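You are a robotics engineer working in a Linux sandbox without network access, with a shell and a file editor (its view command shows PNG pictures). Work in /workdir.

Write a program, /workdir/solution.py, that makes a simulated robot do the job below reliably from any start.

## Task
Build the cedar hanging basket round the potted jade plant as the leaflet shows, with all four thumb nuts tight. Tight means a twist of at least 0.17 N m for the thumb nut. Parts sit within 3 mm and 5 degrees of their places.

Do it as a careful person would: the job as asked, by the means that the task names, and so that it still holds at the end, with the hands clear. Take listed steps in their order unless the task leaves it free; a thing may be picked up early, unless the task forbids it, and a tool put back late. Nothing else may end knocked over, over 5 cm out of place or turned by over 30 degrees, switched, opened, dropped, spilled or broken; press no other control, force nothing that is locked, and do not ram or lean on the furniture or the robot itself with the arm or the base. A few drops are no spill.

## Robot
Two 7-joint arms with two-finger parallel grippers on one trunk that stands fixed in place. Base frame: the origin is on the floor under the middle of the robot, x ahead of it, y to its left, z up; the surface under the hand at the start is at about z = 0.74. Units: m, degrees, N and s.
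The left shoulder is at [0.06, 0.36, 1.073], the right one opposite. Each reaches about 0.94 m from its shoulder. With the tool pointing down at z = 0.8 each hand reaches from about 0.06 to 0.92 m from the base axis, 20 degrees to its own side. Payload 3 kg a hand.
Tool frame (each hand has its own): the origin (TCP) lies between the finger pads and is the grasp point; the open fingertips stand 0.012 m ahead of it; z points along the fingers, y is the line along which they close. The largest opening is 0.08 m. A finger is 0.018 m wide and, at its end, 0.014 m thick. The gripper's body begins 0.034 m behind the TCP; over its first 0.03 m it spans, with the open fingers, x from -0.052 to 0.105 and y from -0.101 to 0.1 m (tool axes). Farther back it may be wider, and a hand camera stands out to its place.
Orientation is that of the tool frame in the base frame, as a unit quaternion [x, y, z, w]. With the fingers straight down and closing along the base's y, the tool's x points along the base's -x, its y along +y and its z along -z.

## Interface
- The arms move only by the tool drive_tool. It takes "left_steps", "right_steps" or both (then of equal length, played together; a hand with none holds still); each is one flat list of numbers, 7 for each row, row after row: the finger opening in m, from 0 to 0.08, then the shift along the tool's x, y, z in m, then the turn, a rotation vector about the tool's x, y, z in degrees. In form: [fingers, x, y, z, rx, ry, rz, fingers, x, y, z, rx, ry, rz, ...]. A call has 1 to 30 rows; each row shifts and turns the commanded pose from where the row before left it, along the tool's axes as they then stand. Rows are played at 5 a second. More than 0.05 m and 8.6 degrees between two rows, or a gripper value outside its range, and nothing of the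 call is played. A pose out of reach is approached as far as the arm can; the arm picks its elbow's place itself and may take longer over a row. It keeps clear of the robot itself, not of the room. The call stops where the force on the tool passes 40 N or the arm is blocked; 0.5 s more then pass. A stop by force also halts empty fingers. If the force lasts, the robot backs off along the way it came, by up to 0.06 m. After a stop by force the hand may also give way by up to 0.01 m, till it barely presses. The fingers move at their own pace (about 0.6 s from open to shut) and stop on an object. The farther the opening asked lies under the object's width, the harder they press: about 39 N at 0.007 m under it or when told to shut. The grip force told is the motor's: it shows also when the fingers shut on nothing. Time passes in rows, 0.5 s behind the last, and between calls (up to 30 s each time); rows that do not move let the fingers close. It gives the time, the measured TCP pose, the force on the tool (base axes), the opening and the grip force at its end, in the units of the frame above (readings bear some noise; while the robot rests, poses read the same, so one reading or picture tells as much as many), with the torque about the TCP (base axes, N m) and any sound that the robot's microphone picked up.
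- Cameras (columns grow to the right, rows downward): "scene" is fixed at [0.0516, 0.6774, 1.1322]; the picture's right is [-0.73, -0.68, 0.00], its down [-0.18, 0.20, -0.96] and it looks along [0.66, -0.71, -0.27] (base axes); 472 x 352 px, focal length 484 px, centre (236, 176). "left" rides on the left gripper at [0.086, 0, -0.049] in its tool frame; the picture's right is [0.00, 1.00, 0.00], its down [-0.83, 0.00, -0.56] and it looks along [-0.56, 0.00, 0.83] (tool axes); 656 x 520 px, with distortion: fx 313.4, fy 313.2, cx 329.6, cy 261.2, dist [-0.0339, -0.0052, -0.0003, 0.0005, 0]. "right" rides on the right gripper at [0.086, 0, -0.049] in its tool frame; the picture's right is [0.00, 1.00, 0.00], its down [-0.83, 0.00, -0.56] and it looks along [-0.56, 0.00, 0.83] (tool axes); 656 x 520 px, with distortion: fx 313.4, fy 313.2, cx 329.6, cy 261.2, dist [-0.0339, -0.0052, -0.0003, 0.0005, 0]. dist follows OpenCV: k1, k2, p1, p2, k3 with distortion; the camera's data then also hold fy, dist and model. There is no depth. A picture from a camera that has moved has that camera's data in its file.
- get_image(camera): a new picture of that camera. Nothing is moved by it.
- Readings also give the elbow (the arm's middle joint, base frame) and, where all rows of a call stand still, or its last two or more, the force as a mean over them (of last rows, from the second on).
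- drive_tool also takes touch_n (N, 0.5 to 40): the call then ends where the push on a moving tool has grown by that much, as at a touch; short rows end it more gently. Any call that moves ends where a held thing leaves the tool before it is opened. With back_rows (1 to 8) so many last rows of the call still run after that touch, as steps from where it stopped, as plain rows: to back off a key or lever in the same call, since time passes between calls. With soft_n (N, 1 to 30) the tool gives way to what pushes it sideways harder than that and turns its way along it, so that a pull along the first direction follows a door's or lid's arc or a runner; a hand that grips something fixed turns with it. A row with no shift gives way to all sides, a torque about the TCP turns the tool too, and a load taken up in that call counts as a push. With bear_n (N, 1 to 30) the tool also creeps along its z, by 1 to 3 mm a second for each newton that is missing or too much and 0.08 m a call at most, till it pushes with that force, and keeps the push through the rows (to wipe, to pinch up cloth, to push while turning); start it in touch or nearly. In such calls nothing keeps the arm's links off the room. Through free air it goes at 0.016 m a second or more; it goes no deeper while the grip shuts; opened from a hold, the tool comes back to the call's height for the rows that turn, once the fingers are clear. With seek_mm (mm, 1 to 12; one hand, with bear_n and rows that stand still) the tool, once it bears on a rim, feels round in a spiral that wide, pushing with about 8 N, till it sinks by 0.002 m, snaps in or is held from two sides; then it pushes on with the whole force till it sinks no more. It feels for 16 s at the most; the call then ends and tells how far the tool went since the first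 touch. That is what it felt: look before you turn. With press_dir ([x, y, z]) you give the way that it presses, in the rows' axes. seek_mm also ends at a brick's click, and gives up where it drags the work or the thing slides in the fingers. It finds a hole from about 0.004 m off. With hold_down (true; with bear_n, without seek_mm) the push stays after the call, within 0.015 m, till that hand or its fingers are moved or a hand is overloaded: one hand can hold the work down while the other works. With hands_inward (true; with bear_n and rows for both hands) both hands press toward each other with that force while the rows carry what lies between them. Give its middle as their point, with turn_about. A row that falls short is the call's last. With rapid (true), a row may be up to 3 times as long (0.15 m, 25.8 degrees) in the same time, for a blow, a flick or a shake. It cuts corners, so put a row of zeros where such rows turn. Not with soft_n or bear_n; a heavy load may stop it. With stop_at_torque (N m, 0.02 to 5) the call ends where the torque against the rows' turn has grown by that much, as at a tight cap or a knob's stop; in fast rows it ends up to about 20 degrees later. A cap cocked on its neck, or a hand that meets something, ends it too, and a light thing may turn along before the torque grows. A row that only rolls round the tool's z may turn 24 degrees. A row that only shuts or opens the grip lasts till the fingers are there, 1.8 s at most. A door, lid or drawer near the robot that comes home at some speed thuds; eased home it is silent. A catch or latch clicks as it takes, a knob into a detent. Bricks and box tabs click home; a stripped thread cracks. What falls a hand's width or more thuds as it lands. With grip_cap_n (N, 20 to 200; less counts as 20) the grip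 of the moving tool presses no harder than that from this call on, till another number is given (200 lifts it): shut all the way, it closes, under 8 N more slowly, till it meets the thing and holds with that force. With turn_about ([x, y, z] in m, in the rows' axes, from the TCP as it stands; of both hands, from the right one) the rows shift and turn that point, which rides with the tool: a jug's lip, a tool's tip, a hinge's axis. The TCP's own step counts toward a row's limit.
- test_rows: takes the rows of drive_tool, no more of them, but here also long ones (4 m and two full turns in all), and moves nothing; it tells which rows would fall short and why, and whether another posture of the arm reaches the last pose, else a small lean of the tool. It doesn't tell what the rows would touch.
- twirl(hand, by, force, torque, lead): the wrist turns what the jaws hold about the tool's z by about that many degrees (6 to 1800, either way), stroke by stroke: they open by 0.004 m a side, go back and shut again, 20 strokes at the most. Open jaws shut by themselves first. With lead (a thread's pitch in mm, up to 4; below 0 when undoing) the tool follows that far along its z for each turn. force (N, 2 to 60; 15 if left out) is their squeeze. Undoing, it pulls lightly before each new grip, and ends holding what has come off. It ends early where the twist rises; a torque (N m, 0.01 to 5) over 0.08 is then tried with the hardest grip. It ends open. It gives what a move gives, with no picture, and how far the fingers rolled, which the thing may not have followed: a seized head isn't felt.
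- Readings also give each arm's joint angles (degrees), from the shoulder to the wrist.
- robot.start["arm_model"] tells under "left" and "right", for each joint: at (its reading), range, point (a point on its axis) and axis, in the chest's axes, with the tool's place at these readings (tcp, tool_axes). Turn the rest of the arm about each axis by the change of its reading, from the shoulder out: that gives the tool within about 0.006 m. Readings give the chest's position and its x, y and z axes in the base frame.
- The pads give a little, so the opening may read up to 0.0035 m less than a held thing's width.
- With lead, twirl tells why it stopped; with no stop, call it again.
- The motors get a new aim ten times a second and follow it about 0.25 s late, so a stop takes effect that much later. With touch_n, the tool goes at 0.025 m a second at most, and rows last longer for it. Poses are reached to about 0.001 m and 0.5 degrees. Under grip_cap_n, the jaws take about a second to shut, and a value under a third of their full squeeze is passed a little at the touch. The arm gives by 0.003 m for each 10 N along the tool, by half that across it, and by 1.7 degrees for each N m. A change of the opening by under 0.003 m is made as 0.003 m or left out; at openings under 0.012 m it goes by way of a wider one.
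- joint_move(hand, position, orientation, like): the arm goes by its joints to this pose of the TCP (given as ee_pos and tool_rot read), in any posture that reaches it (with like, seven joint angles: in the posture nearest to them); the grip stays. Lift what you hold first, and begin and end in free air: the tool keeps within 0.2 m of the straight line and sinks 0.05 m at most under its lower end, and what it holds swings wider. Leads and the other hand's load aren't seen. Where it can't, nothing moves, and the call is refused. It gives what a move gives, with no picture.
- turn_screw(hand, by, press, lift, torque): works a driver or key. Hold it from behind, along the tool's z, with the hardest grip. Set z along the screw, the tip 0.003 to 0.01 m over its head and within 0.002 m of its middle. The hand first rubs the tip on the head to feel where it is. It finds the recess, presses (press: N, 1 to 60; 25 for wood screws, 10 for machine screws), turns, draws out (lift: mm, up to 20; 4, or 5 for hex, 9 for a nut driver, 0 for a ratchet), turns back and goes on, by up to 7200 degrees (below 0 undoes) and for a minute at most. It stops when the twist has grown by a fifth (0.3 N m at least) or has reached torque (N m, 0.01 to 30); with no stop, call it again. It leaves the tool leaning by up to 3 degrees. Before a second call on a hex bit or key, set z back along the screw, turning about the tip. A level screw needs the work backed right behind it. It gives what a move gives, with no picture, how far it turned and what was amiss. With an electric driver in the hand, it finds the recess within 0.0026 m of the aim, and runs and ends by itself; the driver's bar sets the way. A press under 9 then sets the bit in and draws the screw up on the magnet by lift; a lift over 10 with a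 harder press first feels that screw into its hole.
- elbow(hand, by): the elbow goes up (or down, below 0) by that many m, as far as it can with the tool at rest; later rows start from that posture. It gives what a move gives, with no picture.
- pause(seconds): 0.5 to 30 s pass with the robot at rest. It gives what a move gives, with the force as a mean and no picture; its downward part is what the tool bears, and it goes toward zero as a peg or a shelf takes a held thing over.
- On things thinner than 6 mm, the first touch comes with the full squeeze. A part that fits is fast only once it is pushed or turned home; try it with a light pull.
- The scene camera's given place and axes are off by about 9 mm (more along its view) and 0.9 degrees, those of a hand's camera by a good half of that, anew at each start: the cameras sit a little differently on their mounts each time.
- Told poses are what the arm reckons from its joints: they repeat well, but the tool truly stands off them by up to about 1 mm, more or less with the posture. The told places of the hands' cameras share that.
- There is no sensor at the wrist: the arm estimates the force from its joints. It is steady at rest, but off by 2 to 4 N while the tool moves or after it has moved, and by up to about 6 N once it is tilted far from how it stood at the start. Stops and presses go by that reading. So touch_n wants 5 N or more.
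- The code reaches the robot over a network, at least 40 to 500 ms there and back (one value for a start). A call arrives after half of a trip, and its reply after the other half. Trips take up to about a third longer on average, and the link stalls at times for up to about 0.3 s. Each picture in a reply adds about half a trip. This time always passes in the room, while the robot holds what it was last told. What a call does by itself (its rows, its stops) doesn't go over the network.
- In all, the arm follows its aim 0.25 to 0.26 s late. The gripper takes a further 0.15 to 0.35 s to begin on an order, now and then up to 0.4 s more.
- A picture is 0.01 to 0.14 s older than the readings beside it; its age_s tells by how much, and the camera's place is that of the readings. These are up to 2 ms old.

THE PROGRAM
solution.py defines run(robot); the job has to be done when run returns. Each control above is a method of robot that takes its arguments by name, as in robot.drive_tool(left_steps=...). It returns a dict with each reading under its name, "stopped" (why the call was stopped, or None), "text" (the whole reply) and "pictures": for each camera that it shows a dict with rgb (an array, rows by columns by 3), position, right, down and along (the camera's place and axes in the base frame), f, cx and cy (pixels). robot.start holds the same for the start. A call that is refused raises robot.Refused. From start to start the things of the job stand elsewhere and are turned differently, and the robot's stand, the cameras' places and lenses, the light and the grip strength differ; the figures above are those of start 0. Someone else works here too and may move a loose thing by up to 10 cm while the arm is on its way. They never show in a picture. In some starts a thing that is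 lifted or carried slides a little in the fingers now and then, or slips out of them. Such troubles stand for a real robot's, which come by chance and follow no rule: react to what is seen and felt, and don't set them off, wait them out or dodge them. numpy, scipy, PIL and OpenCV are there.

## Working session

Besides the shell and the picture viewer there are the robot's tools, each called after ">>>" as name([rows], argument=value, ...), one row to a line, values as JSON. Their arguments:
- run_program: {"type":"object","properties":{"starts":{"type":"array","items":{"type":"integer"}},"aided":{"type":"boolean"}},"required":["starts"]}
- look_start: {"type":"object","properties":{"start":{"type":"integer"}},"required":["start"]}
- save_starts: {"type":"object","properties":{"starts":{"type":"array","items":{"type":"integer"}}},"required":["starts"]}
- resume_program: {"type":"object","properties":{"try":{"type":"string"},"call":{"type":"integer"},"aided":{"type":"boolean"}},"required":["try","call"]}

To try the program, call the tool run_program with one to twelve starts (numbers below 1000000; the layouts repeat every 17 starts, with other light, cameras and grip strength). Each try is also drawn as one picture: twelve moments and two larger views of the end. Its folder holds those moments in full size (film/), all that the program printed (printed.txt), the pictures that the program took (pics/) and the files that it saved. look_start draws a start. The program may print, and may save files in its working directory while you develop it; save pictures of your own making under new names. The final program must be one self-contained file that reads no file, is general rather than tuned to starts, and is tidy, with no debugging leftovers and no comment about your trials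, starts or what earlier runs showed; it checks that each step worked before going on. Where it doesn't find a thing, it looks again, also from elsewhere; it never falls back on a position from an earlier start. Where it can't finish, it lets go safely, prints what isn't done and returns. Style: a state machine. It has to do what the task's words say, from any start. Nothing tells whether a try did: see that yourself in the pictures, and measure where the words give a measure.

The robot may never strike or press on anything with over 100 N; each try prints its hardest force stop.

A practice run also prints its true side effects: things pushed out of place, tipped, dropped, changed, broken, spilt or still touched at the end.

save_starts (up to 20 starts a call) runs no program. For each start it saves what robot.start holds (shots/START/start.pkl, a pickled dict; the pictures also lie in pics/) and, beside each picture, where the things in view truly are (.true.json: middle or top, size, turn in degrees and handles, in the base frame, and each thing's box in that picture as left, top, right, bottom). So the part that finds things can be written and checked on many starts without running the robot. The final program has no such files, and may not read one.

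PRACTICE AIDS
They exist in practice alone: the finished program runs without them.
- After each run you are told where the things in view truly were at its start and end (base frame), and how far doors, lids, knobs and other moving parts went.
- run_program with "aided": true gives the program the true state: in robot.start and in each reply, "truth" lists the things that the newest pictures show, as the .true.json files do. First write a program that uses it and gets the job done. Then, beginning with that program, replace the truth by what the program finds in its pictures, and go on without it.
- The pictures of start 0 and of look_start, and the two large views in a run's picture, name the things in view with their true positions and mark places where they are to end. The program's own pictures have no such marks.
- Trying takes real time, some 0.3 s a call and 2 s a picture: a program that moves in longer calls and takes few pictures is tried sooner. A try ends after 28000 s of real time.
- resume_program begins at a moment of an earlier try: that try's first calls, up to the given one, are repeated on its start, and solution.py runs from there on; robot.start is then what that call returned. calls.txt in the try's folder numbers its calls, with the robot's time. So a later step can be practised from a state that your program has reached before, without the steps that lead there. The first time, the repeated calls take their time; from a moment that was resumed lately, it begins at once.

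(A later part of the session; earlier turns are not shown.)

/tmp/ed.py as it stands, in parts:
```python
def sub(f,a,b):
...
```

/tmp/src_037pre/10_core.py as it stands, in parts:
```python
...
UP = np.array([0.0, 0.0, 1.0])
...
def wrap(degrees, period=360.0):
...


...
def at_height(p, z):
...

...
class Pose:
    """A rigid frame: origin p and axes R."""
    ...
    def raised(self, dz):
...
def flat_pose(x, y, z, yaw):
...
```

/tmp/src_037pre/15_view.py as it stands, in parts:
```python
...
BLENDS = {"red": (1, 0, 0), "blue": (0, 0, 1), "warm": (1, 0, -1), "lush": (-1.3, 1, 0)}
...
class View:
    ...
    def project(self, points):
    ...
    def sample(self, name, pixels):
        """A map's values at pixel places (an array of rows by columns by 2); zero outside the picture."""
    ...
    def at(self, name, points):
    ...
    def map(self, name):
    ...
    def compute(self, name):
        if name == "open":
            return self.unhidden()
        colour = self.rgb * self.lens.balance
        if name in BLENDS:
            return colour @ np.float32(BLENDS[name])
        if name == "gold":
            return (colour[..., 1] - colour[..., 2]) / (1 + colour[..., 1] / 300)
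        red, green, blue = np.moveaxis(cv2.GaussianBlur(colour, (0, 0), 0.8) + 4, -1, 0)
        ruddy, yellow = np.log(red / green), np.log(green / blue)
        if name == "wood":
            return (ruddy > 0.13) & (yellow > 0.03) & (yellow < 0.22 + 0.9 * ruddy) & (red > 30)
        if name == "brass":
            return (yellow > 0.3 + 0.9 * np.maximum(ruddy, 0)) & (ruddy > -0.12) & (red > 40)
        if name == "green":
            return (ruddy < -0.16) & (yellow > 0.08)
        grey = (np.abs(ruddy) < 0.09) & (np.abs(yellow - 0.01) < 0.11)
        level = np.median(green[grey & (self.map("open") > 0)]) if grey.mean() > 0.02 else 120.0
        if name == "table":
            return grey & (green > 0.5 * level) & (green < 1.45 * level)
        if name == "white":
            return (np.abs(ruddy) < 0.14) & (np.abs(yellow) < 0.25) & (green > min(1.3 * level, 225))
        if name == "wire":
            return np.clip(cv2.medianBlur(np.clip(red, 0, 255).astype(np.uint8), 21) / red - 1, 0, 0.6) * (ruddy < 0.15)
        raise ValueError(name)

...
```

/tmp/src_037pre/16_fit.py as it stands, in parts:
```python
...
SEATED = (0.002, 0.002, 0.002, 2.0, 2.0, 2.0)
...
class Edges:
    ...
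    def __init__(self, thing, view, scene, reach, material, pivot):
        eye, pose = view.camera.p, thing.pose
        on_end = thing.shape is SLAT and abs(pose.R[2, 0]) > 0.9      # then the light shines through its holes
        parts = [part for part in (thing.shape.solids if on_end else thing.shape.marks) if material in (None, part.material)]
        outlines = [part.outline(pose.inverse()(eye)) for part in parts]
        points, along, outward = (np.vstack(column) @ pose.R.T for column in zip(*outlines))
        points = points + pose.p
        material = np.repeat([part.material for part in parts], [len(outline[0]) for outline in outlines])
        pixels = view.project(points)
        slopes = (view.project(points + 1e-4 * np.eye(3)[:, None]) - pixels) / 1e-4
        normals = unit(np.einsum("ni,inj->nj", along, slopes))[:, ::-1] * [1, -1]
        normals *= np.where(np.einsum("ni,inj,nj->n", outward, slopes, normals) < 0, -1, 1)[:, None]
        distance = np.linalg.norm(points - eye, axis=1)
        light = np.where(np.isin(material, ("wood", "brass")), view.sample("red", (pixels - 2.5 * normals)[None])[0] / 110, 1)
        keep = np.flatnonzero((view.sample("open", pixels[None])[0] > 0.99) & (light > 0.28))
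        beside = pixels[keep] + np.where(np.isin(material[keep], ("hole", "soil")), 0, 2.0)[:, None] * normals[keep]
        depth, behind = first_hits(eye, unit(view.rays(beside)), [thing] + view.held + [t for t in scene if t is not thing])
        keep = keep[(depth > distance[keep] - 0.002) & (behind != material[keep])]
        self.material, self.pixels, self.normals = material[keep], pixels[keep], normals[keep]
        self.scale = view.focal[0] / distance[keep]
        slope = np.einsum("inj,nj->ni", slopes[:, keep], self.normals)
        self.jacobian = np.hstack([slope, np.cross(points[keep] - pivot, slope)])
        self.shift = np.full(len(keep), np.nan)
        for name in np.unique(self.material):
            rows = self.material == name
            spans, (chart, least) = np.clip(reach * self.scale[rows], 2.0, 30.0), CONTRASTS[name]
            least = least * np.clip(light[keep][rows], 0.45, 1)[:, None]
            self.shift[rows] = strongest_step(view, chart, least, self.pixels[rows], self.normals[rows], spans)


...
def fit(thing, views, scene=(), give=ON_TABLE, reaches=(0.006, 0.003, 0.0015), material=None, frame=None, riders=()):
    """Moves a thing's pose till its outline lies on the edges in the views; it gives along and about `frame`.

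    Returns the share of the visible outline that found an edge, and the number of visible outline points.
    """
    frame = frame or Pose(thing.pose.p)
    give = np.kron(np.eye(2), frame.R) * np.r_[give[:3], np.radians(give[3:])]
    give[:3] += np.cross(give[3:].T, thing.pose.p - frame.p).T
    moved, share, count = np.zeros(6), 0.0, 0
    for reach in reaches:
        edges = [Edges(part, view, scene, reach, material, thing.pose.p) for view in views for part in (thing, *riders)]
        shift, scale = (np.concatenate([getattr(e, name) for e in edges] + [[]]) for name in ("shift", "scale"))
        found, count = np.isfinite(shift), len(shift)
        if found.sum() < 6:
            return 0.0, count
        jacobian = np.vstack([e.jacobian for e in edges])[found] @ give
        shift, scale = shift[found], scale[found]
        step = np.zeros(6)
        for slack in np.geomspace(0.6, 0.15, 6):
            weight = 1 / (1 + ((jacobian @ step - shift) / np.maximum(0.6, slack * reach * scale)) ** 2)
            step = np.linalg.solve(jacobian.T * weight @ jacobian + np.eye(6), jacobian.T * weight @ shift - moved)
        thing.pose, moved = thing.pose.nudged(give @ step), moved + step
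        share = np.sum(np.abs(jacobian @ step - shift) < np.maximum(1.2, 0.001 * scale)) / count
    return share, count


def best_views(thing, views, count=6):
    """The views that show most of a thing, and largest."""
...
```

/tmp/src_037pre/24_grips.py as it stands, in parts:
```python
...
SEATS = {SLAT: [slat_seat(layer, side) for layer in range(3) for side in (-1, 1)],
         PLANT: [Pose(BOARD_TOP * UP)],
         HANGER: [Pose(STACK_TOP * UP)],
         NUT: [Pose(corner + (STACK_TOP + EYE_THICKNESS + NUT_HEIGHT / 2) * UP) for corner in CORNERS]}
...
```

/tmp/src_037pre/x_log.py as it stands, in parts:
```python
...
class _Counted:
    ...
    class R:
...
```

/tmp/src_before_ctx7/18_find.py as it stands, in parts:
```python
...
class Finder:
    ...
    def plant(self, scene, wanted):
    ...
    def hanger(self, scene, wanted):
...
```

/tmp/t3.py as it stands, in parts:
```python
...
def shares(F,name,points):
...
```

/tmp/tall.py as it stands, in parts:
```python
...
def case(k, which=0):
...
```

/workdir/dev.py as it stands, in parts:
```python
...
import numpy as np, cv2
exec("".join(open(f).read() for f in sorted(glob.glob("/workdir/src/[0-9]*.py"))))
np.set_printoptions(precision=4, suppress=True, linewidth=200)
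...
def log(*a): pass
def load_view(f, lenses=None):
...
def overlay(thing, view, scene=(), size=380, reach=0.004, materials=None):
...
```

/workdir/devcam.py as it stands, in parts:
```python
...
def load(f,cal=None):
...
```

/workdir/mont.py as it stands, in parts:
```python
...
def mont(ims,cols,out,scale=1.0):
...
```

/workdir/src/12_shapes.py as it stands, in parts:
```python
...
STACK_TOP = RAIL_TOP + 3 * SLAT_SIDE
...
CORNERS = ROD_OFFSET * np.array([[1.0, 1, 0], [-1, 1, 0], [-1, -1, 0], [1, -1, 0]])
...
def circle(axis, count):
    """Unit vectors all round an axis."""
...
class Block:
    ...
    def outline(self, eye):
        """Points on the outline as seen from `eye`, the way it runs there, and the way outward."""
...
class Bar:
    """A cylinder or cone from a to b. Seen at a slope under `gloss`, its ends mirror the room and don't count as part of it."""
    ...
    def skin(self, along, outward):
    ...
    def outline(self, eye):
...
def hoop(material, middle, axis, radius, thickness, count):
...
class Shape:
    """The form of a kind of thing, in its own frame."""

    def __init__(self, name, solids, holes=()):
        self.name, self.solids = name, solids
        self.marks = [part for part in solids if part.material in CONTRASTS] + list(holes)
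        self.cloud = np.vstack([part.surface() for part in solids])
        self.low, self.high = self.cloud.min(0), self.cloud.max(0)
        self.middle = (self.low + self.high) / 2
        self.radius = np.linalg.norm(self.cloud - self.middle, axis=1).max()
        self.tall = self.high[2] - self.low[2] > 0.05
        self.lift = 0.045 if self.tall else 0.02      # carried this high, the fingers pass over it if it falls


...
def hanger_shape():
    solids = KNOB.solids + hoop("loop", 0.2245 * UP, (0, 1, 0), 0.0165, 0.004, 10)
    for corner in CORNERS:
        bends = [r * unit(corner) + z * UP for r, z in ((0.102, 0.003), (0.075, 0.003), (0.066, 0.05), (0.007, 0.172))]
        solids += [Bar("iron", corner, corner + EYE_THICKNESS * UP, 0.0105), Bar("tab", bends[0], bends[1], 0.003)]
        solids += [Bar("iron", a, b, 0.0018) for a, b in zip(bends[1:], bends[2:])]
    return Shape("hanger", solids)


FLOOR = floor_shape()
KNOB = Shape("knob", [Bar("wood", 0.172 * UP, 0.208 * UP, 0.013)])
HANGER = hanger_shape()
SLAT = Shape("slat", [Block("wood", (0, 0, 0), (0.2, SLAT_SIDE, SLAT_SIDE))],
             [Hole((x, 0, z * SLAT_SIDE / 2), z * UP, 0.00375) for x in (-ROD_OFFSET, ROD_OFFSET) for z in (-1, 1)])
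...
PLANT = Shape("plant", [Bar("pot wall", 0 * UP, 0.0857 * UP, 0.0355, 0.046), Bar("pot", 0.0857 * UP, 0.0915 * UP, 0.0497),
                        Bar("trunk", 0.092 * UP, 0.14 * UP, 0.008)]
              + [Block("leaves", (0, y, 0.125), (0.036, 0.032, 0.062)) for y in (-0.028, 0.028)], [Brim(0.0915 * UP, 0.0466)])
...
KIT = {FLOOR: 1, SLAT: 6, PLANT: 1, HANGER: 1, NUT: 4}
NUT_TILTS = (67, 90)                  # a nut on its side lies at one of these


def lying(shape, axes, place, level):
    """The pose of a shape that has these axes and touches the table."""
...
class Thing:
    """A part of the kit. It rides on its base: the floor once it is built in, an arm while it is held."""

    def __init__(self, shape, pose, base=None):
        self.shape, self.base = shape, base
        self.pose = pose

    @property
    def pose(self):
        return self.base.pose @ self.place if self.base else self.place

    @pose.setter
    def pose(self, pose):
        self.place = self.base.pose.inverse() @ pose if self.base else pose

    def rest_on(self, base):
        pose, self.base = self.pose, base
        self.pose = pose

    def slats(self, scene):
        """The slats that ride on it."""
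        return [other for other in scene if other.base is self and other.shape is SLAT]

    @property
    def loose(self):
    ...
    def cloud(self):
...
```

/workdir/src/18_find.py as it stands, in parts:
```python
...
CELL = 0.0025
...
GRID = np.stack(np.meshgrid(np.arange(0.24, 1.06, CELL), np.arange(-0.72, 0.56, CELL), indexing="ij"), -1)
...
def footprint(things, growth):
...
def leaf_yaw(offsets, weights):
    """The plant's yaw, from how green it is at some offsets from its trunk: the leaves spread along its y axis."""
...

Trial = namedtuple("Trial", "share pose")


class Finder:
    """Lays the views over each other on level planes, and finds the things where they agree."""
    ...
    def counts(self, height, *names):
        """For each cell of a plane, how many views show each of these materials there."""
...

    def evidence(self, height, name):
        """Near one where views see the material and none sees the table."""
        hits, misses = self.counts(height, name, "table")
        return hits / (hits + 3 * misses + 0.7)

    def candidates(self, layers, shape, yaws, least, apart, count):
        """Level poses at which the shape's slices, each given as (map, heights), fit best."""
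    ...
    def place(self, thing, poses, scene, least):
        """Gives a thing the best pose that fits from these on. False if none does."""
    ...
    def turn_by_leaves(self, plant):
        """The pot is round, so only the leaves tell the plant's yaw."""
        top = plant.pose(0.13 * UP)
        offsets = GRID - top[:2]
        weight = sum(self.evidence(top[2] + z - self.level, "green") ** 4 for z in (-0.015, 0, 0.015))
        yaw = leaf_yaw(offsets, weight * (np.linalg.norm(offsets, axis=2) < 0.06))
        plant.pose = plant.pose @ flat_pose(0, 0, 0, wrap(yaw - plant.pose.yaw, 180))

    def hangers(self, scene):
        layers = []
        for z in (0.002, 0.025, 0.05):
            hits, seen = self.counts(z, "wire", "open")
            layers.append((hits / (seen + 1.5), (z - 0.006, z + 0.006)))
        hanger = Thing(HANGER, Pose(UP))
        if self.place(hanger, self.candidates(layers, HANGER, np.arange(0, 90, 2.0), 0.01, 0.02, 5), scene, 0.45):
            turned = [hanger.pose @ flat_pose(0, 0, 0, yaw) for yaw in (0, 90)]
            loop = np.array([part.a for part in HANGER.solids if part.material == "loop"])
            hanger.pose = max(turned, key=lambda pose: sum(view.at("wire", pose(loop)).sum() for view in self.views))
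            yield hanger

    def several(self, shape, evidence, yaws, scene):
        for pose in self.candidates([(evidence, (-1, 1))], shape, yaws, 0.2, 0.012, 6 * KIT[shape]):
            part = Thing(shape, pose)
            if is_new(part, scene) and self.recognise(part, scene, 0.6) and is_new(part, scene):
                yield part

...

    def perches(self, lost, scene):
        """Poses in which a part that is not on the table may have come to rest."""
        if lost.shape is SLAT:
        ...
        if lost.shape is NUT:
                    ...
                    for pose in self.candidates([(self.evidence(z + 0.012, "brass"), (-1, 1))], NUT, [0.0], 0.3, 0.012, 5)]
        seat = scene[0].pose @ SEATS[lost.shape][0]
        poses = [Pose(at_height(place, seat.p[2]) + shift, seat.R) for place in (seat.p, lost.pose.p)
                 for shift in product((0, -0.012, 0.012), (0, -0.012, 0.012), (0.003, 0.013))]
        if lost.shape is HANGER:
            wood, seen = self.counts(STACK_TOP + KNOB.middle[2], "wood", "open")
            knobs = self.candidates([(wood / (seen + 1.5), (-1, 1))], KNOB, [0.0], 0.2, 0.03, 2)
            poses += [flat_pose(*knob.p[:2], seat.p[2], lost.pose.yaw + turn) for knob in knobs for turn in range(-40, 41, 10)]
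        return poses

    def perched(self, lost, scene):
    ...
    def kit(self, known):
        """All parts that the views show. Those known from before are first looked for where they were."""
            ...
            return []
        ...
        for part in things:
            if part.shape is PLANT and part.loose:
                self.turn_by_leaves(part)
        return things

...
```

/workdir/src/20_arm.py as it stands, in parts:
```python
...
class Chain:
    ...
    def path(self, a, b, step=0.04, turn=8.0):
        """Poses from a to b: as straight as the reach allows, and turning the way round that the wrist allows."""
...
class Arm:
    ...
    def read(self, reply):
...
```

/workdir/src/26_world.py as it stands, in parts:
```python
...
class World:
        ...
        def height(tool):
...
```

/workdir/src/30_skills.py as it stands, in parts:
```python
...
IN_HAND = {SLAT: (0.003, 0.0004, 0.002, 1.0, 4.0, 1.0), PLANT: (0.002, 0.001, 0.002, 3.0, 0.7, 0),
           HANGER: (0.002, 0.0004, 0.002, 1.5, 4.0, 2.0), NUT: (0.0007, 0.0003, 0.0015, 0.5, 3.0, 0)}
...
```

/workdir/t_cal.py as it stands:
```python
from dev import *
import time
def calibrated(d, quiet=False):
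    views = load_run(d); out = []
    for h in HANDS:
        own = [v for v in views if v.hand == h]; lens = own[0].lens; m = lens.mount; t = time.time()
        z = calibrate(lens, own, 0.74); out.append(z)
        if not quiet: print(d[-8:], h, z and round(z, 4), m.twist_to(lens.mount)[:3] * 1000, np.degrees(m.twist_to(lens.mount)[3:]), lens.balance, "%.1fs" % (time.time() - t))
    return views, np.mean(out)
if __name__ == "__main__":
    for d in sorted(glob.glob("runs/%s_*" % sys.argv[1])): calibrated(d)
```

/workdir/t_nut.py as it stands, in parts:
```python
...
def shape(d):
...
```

```bash
cd /workdir; grep -h "fit hanger" runs/037_start20*/log.txt | awk '{print $4=="held"?"held":"seen", $0}' | sed -E 's/^(held|seen).* ([0-9]\.[0-9]+)\/([0-9]+) by.*/\1 \2 \3/' | sort -k1,1 -k2,2n | awk '{a[$1]=a[$1]" "$2"/"$3} END{for(k in a) print k, a[k]}' | cut -c1-900; cat t_find.py | head -40
```

```text
seen  0.44/283 0.46/280 0.51/282 0.52/285 0.52/285 0.52/287 0.52/288 0.53/286 0.53/286 0.54/257 0.55/283 0.55/465 0.55/489 0.57/292 0.57/298 0.58/298 0.58/485 0.58/524 0.59/498 0.61/262 0.61/267 0.62/321 0.62/321 0.62/324 0.62/324 0.63/281 0.63/281 0.63/321 0.63/322 0.63/327 0.63/649 0.64/281 0.64/324 0.64/324 0.64/338 0.64/518 0.64/519 0.65/303 0.65/324 0.65/329 0.65/338 0.65/338 0.65/338 0.65/338 0.65/338 0.65/502 0.66/303 0.66/338 0.66/338 0.66/653 0.66/676 0.66/677 0.67/174 0.67/181 0.67/305 0.67/339 0.68/305 0.68/311 0.68/338 0.68/338 0.69/282 0.69/301 0.69/338 0.69/338 0.69/338 0.69/338 0.69/462 0.69/676 0.70/336 0.70/337 0.70/337 0.70/337 0.70/337 0.70/678 0.71/280 0.71/280 0.71/281 0.71/336 0.71/336 0.71/336 0.71/336 0.71/338 0.71/339 0.71/340 0.72/338 0.72/676 0.73/281 0.73/325 0.74/340 0.75/337
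held  0.29/304 0.33/310 0.34/309 0.38/221 0.42/308 0.44/307 0.44/309 0.47/308 0.50/170 0.50/174 0.50/307 0.51/301 0.52/158 0.52/224 0.53/152 0.53/317 0.54/149 0.54/158 0.54/158 0.54/175 0.54/308 0.55/150 0.55/156 0.55/310 0.55/317 0.56/310 0.56/332 0.57/330 0.57/330 0.59/173 0.59/333 0.59/333 0.60/164 0.60/305 0.60/333 0.61/297 0.61/311 0.61/311 0.61/332 0.61/332 0.61/333 0.61/333 0.61/333 0.62/317 0.62/333 0.63/314 0.63/317 0.63/329 0.63/330 0.63/332 0.63/332 0.63/333 0.64/314 0.64/328 0.64/328 0.64/331 0.64/332 0.64/333 0.64/333 0.64/333 0.64/333 0.64/333 0.65/328 0.65/330 0.66/332 0.66/333 0.66/333 0.66/333 0.67/332 0.67/333 0.68/332 0.68/333 0.69/328 0.69/328 0.70/310 0.70/328 0.70/328 0.70/330 0.70/330 0.71/309 0.71/328 0.71/328 0.71/328 0.71/330 0.71/331 0.71/332 0.71/333 0.72/309 0.72/310 0.72/310 0.72/328 0.72/330 0.72/331 0.72/332 0.72/332 0.72/332 0.73/331 0.74/330 0.74/331 0.7
from t_cal import *
NAMES = {"basket floor": FLOOR, "cedar slat": SLAT, "potted jade plant": PLANT, "basket hanger": HANGER, "thumb nut": NUT}
def truth_of(views):
    T = {}
    for v in views:
        t = v.truth["things"] if isinstance(v.truth, dict) else (v.truth or [])
        for x in t: T[(x["name"], tuple(x["centre"]))] = x
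    return list(T.values())
def report(things, T):
    out = []
    for name, shape in NAMES.items():
        errs = []
        for x in [x for x in T if x["name"] == name]:
            own = [t for t in things if t.shape is shape]
            if not own: errs.append((999, 999)); continue
            t = min(own, key=lambda t: np.linalg.norm(t.pose.p[:2] - x["centre"][:2]))
            errs.append((1000 * np.linalg.norm(t.pose.p[:2] - x["centre"][:2]), 0 if shape is NUT else abs(wrap(t.pose.yaw - x["yaw"], 180))))
        out.append("%s %d/%d %.1f %.1f" % (shape.name, sum(t.shape is shape for t in things), len(errs), *np.max(errs + [(0, 0)], 0)))
    return " | ".join(out)
def draw(things, free, leaves):
    im = np.full(GRID.shape[:2] + (3,), 200, np.uint8); im[~free] = (60, 60, 60); c = np.rint((leaves[leaves[:, 2] < 0.75, :2] - GRID[0, 0]) / CELL).astype(int); c = c[(c < GRID.shape[:2]).all(1)]; im[c[:, 0], c[:, 1]] = (0, 0, 255)
    for t in things:
        c = np.rint((t.cloud[:, :2] - GRID[0, 0]) / CELL).astype(int); c = c[(c >= 0).all(1) & (c < GRID.shape[:2]).all(1)]
        im[c[:, 0], c[:, 1]] = {"slat": (40, 80, 200), "floor": (0, 40, 120), "nut": (0, 200, 255), "plant": (0, 100, 0), "hanger": (0, 0, 0)}[t.shape.name]
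    return im[::-1, ::-1].copy()
if __name__ == "__main__":
    ims = []
    for d in sorted(sum([glob.glob("runs/%s*" % a) for a in sys.argv[1:]], [])):
        views, level = calibrated(d, True); t0 = time.time()
        F = Finder(views, level); things = []; shares = []
        old = F.tried
        def tried(*a, **k):
            r = old(*a, **k); shares.append("%s%.2f" % (a[0].shape.name[0], r[0])); return r
        F.tried = tried
        things = F.kit([]); print([(t.shape.name,round(t.pose.tilt)) for t in things if t.pose.tilt>0.5],len(shares),end=" ")
        T = truth_of(views) or json.load(open("shots/0/pics/000_right.true.json"))["things"]
        print(d[-7:], "%.4f" % level, report(things, T), "%.0fs" % (time.time() - t0))
        if os.environ.get("V"): print("    ", " ".join(shares))
        free, leaves = F.surroundings(things)
        pickle.dump(dict(things=[(t.shape.name, t.pose.p, t.pose.R) for t in things], free=free, leaves=leaves, level=level), open(d + "/world.pkl", "wb"))
```

```bash
cd /workdir; cat > /tmp/t4.py <<'E'
import sys; sys.path.insert(0,'/workdir')
from dev import *
out=[]
for d in sorted(glob.glob('/workdir/runs/037_start*')+glob.glob('/workdir/runs/031_start*')):
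    L=open(d+'/log.txt').read().split('\n'); last=None; todo={}
    for l in L:
        m=re.search(r'look (\d+)',l)
        if m: last=int(m.group(1))
        m=re.search(r'fit hanger (held|\[\d+\]) (\d\.\d+)/',l)
        if m: todo.setdefault(last,m.group(1)=='held')
    row=[]
    for n,held in todo.items():
        v=load_view(d+'/v%03d.pkl'%n); h=next(t for t in v.world if t.shape is HANGER); fl=v.world[0]
        if np.linalg.norm((h.pose.p-fl.pose.p)[:2])>0.1: continue
        v.held=[]; scene=[t for t in v.world if t is not h]; h.rest_on(None); p=h.pose
        s,c=fit(h,[v],scene,IN_HAND[HANGER] if held else SEATED,(0.008,0.004,0.002,0.0015) if held else (0.008,0.004,0.002),frame=v.tool if held else None)
        row.append('%s%.2f/%d'%('h' if held else 's',s,c)); out.append(np.r_[h.pose(CORNERS).ravel()])
    print(d[-4:],' '.join(row))
np.save(sys.argv[1],np.array(out))
E
python3 /tmp/t4.py /tmp/a.npy; cp -r src /tmp/src_041pre; python3 - <<'E'
import sys; sys.path.insert(0,'/tmp')
from ed import sub
sub('src/16_fit.py','''        keep = keep[(depth > distance[keep] - 0.002) & (behind != material[keep])]
''','''        unseen = (behind == material[keep]) | (material[keep] == "iron") & np.isin(behind, ("pot", "leaves", "ring", "shade"))
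        keep = keep[(depth > distance[keep] - 0.002) & ~unseen]
''')
E
python3 /tmp/t4.py /tmp/b.npy; python3 -c "
import numpy as np
d=np.abs(np.load('/tmp/a.npy')-np.load('/tmp/b.npy')).reshape(-1,4,3)[...,:2].max((1,2))*1000; print(np.sort(d).round(2))"
```

```text
1003 h0.70/303 h0.57/304 h0.59/304 h0.59/305 h0.62/305 h0.58/305 s0.57/283
1004 h0.64/326 h0.58/326 h0.56/326 h0.62/325 s0.59/301
1015 h0.74/330 h0.71/330 h0.62/329 s0.67/326
1016 h0.67/328 h0.66/328 h0.67/328 h0.58/326 s0.58/306
1017 h0.58/328 h0.54/327 h0.54/328 h0.55/328 h0.57/327 s0.65/306
1019 h0.78/329 h0.72/329 h0.64/329 s0.63/304
2043 h0.74/330 h0.65/330 h0.63/329 s0.70/318
2044 h0.54/308 h0.44/307 h0.44/309 s0.46/290
2045 
2046 h0.72/332 h0.63/332 h0.61/332 h0.63/332 h0.66/332 h0.57/330 s0.59/307
2047 h0.61/333 h0.59/333 h0.56/332 s0.62/268
2048 h0.72/328 h0.70/328 h0.69/328 s0.68/310
2049 h0.72/310 h0.72/310 h0.61/311 s0.58/284
2050 h0.80/329 h0.75/330 h0.67/332 s0.66/313
1003 h0.68/263 h0.56/262 h0.59/259 h0.58/261 h0.53/262 h0.53/249 s0.54/228
1004 h0.67/293 h0.59/284 h0.59/282 h0.64/283 s0.61/251
1015 h0.77/298 h0.72/292 h0.63/288 s0.69/278
1016 h0.68/298 h0.68/293 h0.70/291 h0.57/281 s0.59/262
1017 h0.58/297 h0.57/292 h0.55/292 h0.54/291 h0.60/280 s0.70/256
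1019 h0.79/301 h0.75/292 h0.62/289 s0.65/251
2043 h0.74/302 h0.66/293 h0.64/288 s0.70/274
2044 h0.53/260 h0.43/264 h0.43/260 s0.46/241
2045 
2046 h0.75/305 h0.67/299 h0.63/298 h0.66/299 h0.69/298 h0.58/284 s0.60/262
2047 h0.61/303 h0.57/301 h0.58/283 s0.61/219
2048 h0.72/298 h0.73/289 h0.68/283 s0.73/260
2049 h0.74/269 h0.74/261 h0.60/263 s0.49/204
2050 h0.80/302 h0.78/297 h0.70/287 s0.66/263
[0.01 0.01 0.02 0.02 0.02 0.02 0.02 0.03 0.03 0.03 0.03 0.03 0.03 0.04
 0.04 0.04 0.04 0.04 0.04 0.05 0.05 0.06 0.06 0.06 0.07 0.07 0.07 0.07
 0.08 0.08 0.1  0.1  0.12 0.12 0.12 0.12 0.13 0.13 0.14 0.14 0.15 0.17
 0.17 0.2  0.25 0.26 0.27 0.28 0.31 0.32 0.39 0.47 0.49 0.51 0.53 0.72
 0.86 1.36 1.45 1.6  1.71 2.43]
```

```bash
cd /workdir; cp /tmp/src_041pre/16_fit.py src/; cat > /tmp/t5.py <<'E'
import sys; sys.path.insert(0,'/workdir')
from dev import *
ims=[]
for d in ('runs/037_start2044','runs/037_start2049'):
    L=open(d+'/log.txt').read().split('\n'); last=None; todo={}
    for l in L:
        m=re.search(r'look (\d+)',l)
        if m: last=int(m.group(1))
        m=re.search(r'fit hanger (held|\[\d+\]) (\d\.\d+)/',l)
        if m: todo.setdefault(last,m.group(1)=='held')
    for n,held in list(todo.items())[-2:]:
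        v=load_view(d+'/v%03d.pkl'%n); h=next(t for t in v.world if t.shape is HANGER); fl=v.world[0]
        v.held=[]; scene=[t for t in v.world if t is not h]; h.rest_on(None); p=h.pose
        s,c=fit(h,[v],scene,IN_HAND[HANGER] if held else SEATED,(0.008,0.004,0.002,0.0015) if held else (0.008,0.004,0.002),frame=v.tool if held else None)
        ims.append(overlay(h,v,scene,600,0.002))
mont(ims,2,'/workdir/v/m.png',1.0)
E
python3 /tmp/t5.py
```

```text
(no output)
```

View /workdir/v/m.png

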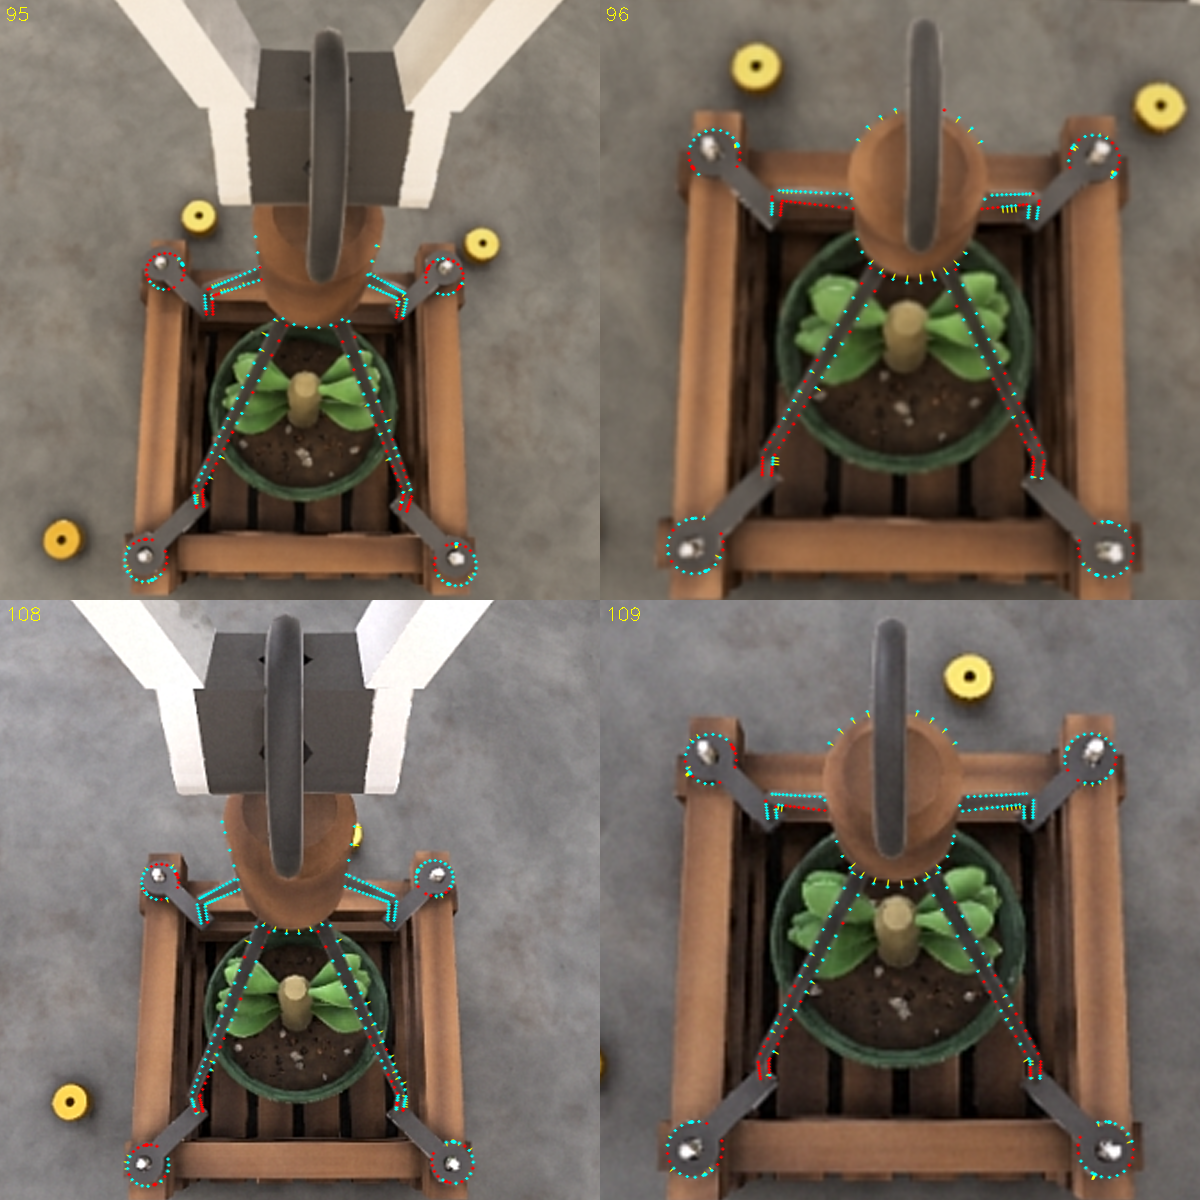

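```bash
cd /workdir; python3 - <<'E'
import sys; sys.path.insert(0,'/tmp')
from ed import sub
f='src/12_shapes.py'
sub(f,'''    """The form of a kind of thing, in its own frame."""

    def __init__(self, name, solids, holes=()):
        self.name, self.solids = name, solids
''','''    """The form of a kind of thing, in its own frame. Its clarity is the share of its outline that shows at best."""

    def __init__(self, name, solids, holes=(), clarity=1.0):
        self.name, self.solids, self.clarity = name, solids, clarity
''')
sub(f,'''    solids = KNOB.solids + hoop("loop", 0.2245 * UP, (0, 1, 0), 0.0165, 0.004, 10)
''','''    solids = [Bar("wood", 0.172 * UP, 0.208 * UP, 0.013)] + hoop("loop", 0.2245 * UP, (0, 1, 0), 0.0165, 0.004, 10)
''')
sub(f,'''    return Shape("hanger", solids)''','''    return Shape("hanger", solids, clarity=0.72)''')
sub(f,'''KNOB = Shape("knob", [Bar("wood", 0.172 * UP, 0.208 * UP, 0.013)])
''','')
sub(f,'''NUT_TILTS = (67, 90)                  # a nut on its side lies at one of these
''','''NUT_TILTS = (67, 90)                  # a nut on its side lies at one of these
POT_TILT = 80.6
POT_WALL = Bar("pot", 0 * UP, 0.0857 * UP, 0.0355, 0.046)
''')
sub(f,'''    @property
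    def loose(self):
''','''    @property
    def marks(self):
        """The parts of its shape that show a true outline. The light shines through the holes of a slat on end."""
        if self.shape is SLAT and abs(self.pose.R[2, 0]) > 0.9:
            return SLAT.solids
        return self.shape.marks + [POT_WALL] * (self.shape is PLANT and not self.upright)

    @property
    def loose(self):
''')
f='src/16_fit.py'
sub(f,'''        on_end = thing.shape is SLAT and abs(pose.R[2, 0]) > 0.9      # then the light shines through its holes
        parts = [part for part in (thing.shape.solids if on_end else thing.shape.marks) if material in (None, part.material)]
''','''        parts = [part for part in thing.marks if material in (None, part.material)]
''')
sub(f,'''np.maximum(1.2, 0.001 * scale)) / count
''','''np.maximum(1.2, 0.001 * scale)) / count / thing.shape.clarity
''')
sub('src/15_view.py','''        colour = self.rgb * self.lens.balance
        if name in BLENDS:''','''        if name == "haze":
            return self.map("wire") + 2 * cv2.GaussianBlur(self.map("wire"), (0, 0), 5)
        colour = self.rgb * self.lens.balance
        if name in BLENDS:''')
f='src/18_find.py'
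sub(f,'''Trial = namedtuple("Trial", "share pose")
''','''def rings(count, *levels):
    """Points round the z axis, at each given radius and height."""
    return np.vstack([radius * circle(UP, count) + z * UP for radius, z in levels])


Trial = namedtuple("Trial", "share pose")
LOOP = np.array([part.a for part in HANGER.solids if part.material == "loop"])
LEGS = np.array([part.skin(along, 0) for part in HANGER.solids if part.material == "iron" and part.radius < 0.003
                 for along in np.arange(0.01, part.length, 0.022)])
# What tells a tall part at any tilt: maps, the points at which they stand out, and weights. The first is a solid lump.
SIGNS = {PLANT: [("green", rings(8, (0.033, 0.002), (0.038, 0.04), (0.046, 0.086)), 1.0),
                 ("green", rings(8, (0.025, -0.01), (0.046, 0.0), (0.051, 0.04), (0.06, 0.086)), -0.7),
                 ("green", np.array(list(product([0], (-0.028, 0.028), (0.11, 0.125, 0.14)))), 0.3)],
         HANGER: [("wood", rings(4, (0.01, 0.175), (0.01, 0.205)), 0.5), ("haze", LEGS, 2.0), ("haze", LOOP, 0.4)]}
''')
sub(f,'''    def evidence(self, height, name):''','''    def shares(self, name, points):
        """For each of the points (rows by columns by 3), in what share of the views a map stands out there."""
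        hits, seen = 0, 0
        for view in self.views:
            pixels = view.project(points)
            shown = view.sample("open", pixels)
            hits, seen = hits + shown * view.sample(name, pixels), seen + shown
        return hits / (seen + 1.5)

    def evidence(self, height, name):''')
sub(f,'''            loop = np.array([part.a for part in HANGER.solids if part.material == "loop"])
            hanger.pose = max(turned, key=lambda pose: sum(view.at("wire", pose(loop)).sum() for view in self.views))
            yield hanger
''','''            yield hanger

    def turn_by_loop(self, hanger):
        """The legs look alike from all four sides, so only the loop tells the hanger's yaw."""
        turned = [hanger.pose @ flat_pose(0, 0, 0, yaw) for yaw in (0, 90)]
        hanger.pose = max(turned, key=lambda pose: sum(view.at("wire", pose(LOOP)).sum() for view in self.views))
''')
sub(f,'''            turned = [hanger.pose @ flat_pose(0, 0, 0, yaw) for yaw in (0, 90)]
            yield hanger
''','''            yield hanger
''')
sub(f,'''        top = plant.pose(0.13 * UP)
        offsets = GRID - top[:2]
        weight = sum(self.evidence(top[2] + z - self.level, "green") ** 4 for z in (-0.015, 0, 0.015))
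        yaw = leaf_yaw(offsets, weight * (np.linalg.norm(offsets, axis=2) < 0.06))
        plant.pose = plant.pose @ flat_pose(0, 0, 0, wrap(yaw - plant.pose.yaw, 180))
''','''        offsets = np.arange(0.008, 0.05, 0.003)[:, None, None] * circle(UP, 90)
        weights = sum(self.shares("green", plant.pose(offsets + z * UP)) ** 4 for z in (0.115, 0.13, 0.145))
        plant.pose = plant.pose @ flat_pose(0, 0, 0, wrap(leaf_yaw(offsets, weights), 180))
''')
sub(f,'''    def perches(self, lost, scene):''','''    def lumps(self, name, radius, scene, count=4):
        """Points apart from the known things, the likeliest first, at which the views agree on a lump of a material."""
        found, points = [], []
        for z in np.arange(radius + 0.005, 0.34, 0.01):
            hits, seen = self.counts(z, name, "open")
            known = footprint([thing for thing in scene if thing.cloud[:, 2].max() > self.level + z - 0.02], 0.01)
            share = cv2.blur(hits / (seen + 1.5), (2 * int(radius / CELL) + 1,) * 2) * ~known
            found.append((share.max(), np.r_[GRID[np.unravel_index(share.argmax(), share.shape)], self.level + z]))
        for _, point in sorted(found, key=lambda entry: -entry[0]):
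            if len(points) < count and all(np.linalg.norm(point - other) > 0.03 for other in points):
                points.append(point)
        return points

    def tumbled(self, shape, scene):
        """Poses at any tilt that suit a tall part's signs: round each lump, the best of many are varied again and again."""
        material, lump, _ = SIGNS[shape][0]
        middle, chance = lump.mean(0), np.random.default_rng(0)
        for point in self.lumps(material, 0.7 * lump[:, 0].max(), [thing for thing in scene if thing.shape is not FLOOR]):
            places, turns = np.tile(point, (4000, 1)), Rotation.from_quat(chance.normal(size=(4000, 4)))
            for size in np.geomspace(1, 0.15, 10):
                axes = turns.as_matrix().transpose(0, 2, 1)
                score = sum(weight * self.shares(name, places[:, None] + (points - middle) @ axes).mean(1)
                            for name, points, weight in SIGNS[shape])
                best = np.tile(np.argsort(-score)[:40], 10)
                steps = size * chance.normal(size=(len(best), 6)) * (np.arange(len(best)) >= 40)[:, None]
                places, turns = places[best] + 0.006 * steps[:, :3], Rotation.from_rotvec(0.12 * steps[:, 3:]) * turns[best]
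            yield Pose(places[0], turns[0].as_matrix()) @ Pose(-middle)

    def perches(self, lost, scene):''')
sub(f,'''        seat = scene[0].pose @ SEATS[lost.shape][0]
        poses = [Pose(at_height(place, seat.p[2]) + shift, seat.R) for place in (seat.p, lost.pose.p)
                 for shift in product((0, -0.012, 0.012), (0, -0.012, 0.012), (0.003, 0.013))]
        if lost.shape is HANGER:
            wood, seen = self.counts(STACK_TOP + KNOB.middle[2], "wood", "open")
            knobs = self.candidates([(wood / (seen + 1.5), (-1, 1))], KNOB, [0.0], 0.2, 0.03, 2)
            poses += [flat_pose(*knob.p[:2], seat.p[2], lost.pose.yaw + turn) for knob in knobs for turn in range(-40, 41, 10)]
        return poses
''','''        seat = scene[0].pose @ SEATS[lost.shape][0]
        return [*self.tumbled(lost.shape, scene), seat.raised(0.003)]
''')
sub(f,'''            if part.shape is PLANT and part.loose:
                self.turn_by_leaves(part)
''','''            if part.shape.tall and part.loose:
                (self.turn_by_leaves if part.shape is PLANT else self.turn_by_loop)(part)
''')
E
cat > /tmp/t6.py <<'E'
import sys; sys.path.insert(0,'/tmp')
from tall import *
ims=[]
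for k in sys.argv[1:]:
    views,W,lost,T=case(k); print('==',k,T and (T['centre'],T['yaw'],T['tilt'])); F=Finder(views,W.level)
    old=F.tried
    def tried(th,*a,**k):
        r=old(th,*a,**k)
        if th.shape is lost.shape: print('%.2f'%r.share,end=' ')
        return r
    F.tried=tried
    t=time.process_time(); things=F.kit(W.things); print('cpu',time.process_time()-t)
    for th in things:
        if th.shape is lost.shape:
            print('   ',th.middle,'yaw %.0f tilt %.1f'%(th.pose.yaw,th.pose.tilt),'low %.4f'%(th.cloud[:,2].min()-W.level), th.pose.R[2]); W.things=things
            pickle.dump([(t.shape.name,t.place.p,t.place.R,t.base is not None) for t in things],open('/tmp/tall_%s.pkl'%k,'wb'))
            ims+=[overlay(th,v,things,300) for v in (best_views(th,views)*4)[:4]]
mont(ims,4,'/workdir/v/m.png',1.0)
E
python3 /tmp/t6.py 2045 3001 3004 3002 3005 3000 > /tmp/o1.txt 2>&1 & python3 t_find.py 014 > /tmp/o2.txt 2>&1; wait; cat /tmp/o1.txt /tmp/o2.txt
```

```text
== 2045 None
0.04 0.04 0.04 0.08 0.10 0.03 0.09 0.74 0.72 0.13 0.40 0.13 0.73 0.74 0.32 0.19 0.12 0.74 0.73 0.34 cpu 9.356219261
    [ 0.4963 -0.3953  0.7876] yaw -56 tilt 81.9 low -0.0008 [-0.6075  0.7818  0.1406]
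== 3001 ([0.271, -0.394, 0.787], 77.0, 81)
0.04 0.00 0.05 0.17 0.22 0.25 0.65 0.11 0.13 0.13 0.10 0.65 0.14 0.17 0.18 0.15 0.66 0.18 0.21 cpu 8.688146983
    [ 0.2699 -0.393   0.7893] yaw -96 tilt 78.3 low -0.0003 [0.8674 0.4544 0.2028]
== 3004 ([0.513, -0.394, 0.787], -95.0, 81)
0.13 0.14 0.11 0.10 0.07 0.07 0.78 0.16 0.15 0.21 0.16 0.78 0.26 0.17 0.18 0.21 0.78 0.28 0.20 cpu 8.261386076
    [ 0.5125 -0.3933  0.7861] yaw -112 tilt 82.1 low -0.0020 [-0.9895 -0.0448  0.1378]
== 3002 ([0.562, -0.146, 0.831], 10.0, 39)
0.11 0.14 0.11 0.13 0.11 0.07 0.59 0.22 0.57 0.15 0.15 0.60 0.57 0.14 0.18 0.15 0.59 0.58 0.13 cpu 8.487445581000003
    [ 0.5617 -0.1466  0.8312] yaw 8 tilt 39.6 low 0.0091 [0.1183 0.6269 0.77  ]
== 3005 ([0.557, -0.353, 0.79], -92.0, 108)
0.11 0.13 0.08 0.12 0.09 0.12 0.08 0.09 0.11 0.10 0.13 0.20 0.22 0.15 0.11 0.09 0.11 0.21 0.16 0.14 cpu 10.789178351000004
== 3000 ([0.547, -0.065, 0.969], 86.0, 0)
0.10 0.15 0.13 0.12 0.16 0.15 0.08 0.13 0.16 0.58 0.12 0.33 0.57 0.36 0.16 0.13 0.13 0.57 0.36 0.16 cpu 10.324207047000002
    [ 0.547  -0.065   0.9675] yaw -94 tilt 0.0 low 0.1060 [-0.0002 -0.0004  1.    ]
[] 51 start35 0.7395 floor 1/1 0.6 0.2 | slat 6/6 0.7 0.5 | plant 1/1 0.9 1.6 | hanger 1/1 1.2 0.0 | nut 4/4 1.0 0.0 7s
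[] 51 start36 0.7406 floor 1/1 1.4 0.1 | slat 6/6 0.7 0.5 | plant 1/1 0.7 2.0 | hanger 1/1 1.6 0.4 | nut 4/4 1.6 0.0 7s
[] 111 start37 0.7399 floor 1/1 1.0 0.2 | slat 6/6 0.8 0.5 | plant 1/1 0.4 2.8 | hanger 1/1 0.7 0.5 | nut 4/4 1.1 0.0 8s
[] 25 start38 0.7399 floor 1/1 0.6 0.2 | slat 6/6 1.2 0.5 | plant 1/1 1.2 1.1 | hanger 1/1 1.0 0.1 | nut 4/4 1.0 0.0 6s
[] 103 start39 0.7391 floor 1/1 0.6 0.4 | slat 6/6 1.3 0.6 | plant 1/1 1.2 2.3 | hanger 1/1 0.1 0.1 | nut 4/4 0.6 0.0 9s
[] 25 start40 0.7403 floor 1/1 0.7 0.3 | slat 6/6 1.3 0.5 | plant 1/1 0.6 1.2 | hanger 1/1 0.3 0.0 | nut 4/4 0.7 0.0 5s
[] 137 start41 0.7403 floor 1/1 0.9 0.1 | slat 6/6 0.9 0.5 | plant 1/1 0.5 0.0 | hanger 1/1 1.6 0.5 | nut 4/4 1.6 0.0 9s
[] 51 start42 0.7403 floor 1/1 0.3 0.3 | slat 6/6 0.9 0.4 | plant 1/1 0.6 2.6 | hanger 1/1 0.3 0.1 | nut 4/4 1.1 0.0 7s
[] 81 start49 0.7390 floor 1/1 0.6 0.0 | slat 6/6 0.7 0.3 | plant 1/1 0.7 3.7 | hanger 1/1 1.1 0.1 | nut 4/4 1.7 0.0 8s
```

```bash
cd /workdir; python3 - <<'E'
import sys; sys.path.insert(0,'/tmp')
from ed import sub
f='src/18_find.py'
sub(f,'''[thing for thing in scene if thing.shape is not FLOOR]):''','''scene if material == "wood" else []):''')
E
python3 /tmp/t6.py 3005 3000 3002 3004 > /tmp/o1.txt 2>&1 & (mkdir -p /tmp/old && cd /tmp/old && sed 's|/workdir/src/|/tmp/src_041pre/|' /workdir/dev.py > dev.py && cp /workdir/t_find.py /workdir/t_cal.py /workdir/mont.py . && ln -sfn /workdir/runs runs && python3 t_find.py 014 | cut -d'|' -f3 | tr '\n' ' '); wait; cat /tmp/o1.txt
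```

```text
 plant 1/1 0.9 6.0   plant 1/1 0.7 6.4   plant 1/1 0.4 8.7   plant 1/1 1.2 3.1   plant 1/1 1.2 4.2   plant 1/1 0.6 3.8   plant 1/1 0.5 3.7   plant 1/1 0.6 7.4   plant 1/1 0.7 0.6  == 3005 ([0.557, -0.353, 0.79], -92.0, 108)
0.11 0.13 0.08 0.12 0.09 0.12 0.08 0.09 0.22 0.80 0.22 0.20 0.80 0.22 0.22 0.22 0.11 0.80 0.25 0.21 cpu 11.05697026
    [ 0.5556 -0.3548  0.789 ] yaw -92 tilt 107.8 low -0.0004 [ 0.9522  0.0005 -0.3055]
== 3000 ([0.547, -0.065, 0.969], 86.0, 0)
0.10 0.15 0.13 0.12 0.16 0.15 0.08 0.57 0.14 0.57 0.18 0.33 0.57 0.57 0.36 0.18 0.15 0.57 0.57 0.36 cpu 11.387509324999998
    [ 0.547  -0.065   0.9675] yaw -94 tilt 0.0 low 0.1060 [-0.0001 -0.0003  1.    ]
== 3002 ([0.562, -0.146, 0.831], 10.0, 39)
0.11 0.14 0.11 0.13 0.11 0.07 0.59 0.22 0.57 0.15 0.15 0.60 0.57 0.14 0.18 0.15 0.59 0.58 0.13 cpu 9.001756997000001
    [ 0.5617 -0.1466  0.8312] yaw 8 tilt 39.6 low 0.0091 [0.1183 0.6269 0.77  ]
== 3004 ([0.513, -0.394, 0.787], -95.0, 81)
0.13 0.14 0.11 0.10 0.07 0.07 0.78 0.16 0.15 0.21 0.16 0.78 0.26 0.17 0.18 0.21 0.78 0.28 0.20 cpu 7.6978125080000055
    [ 0.5125 -0.3933  0.7861] yaw -112 tilt 82.1 low -0.0020 [-0.9895 -0.0448  0.1378]
```

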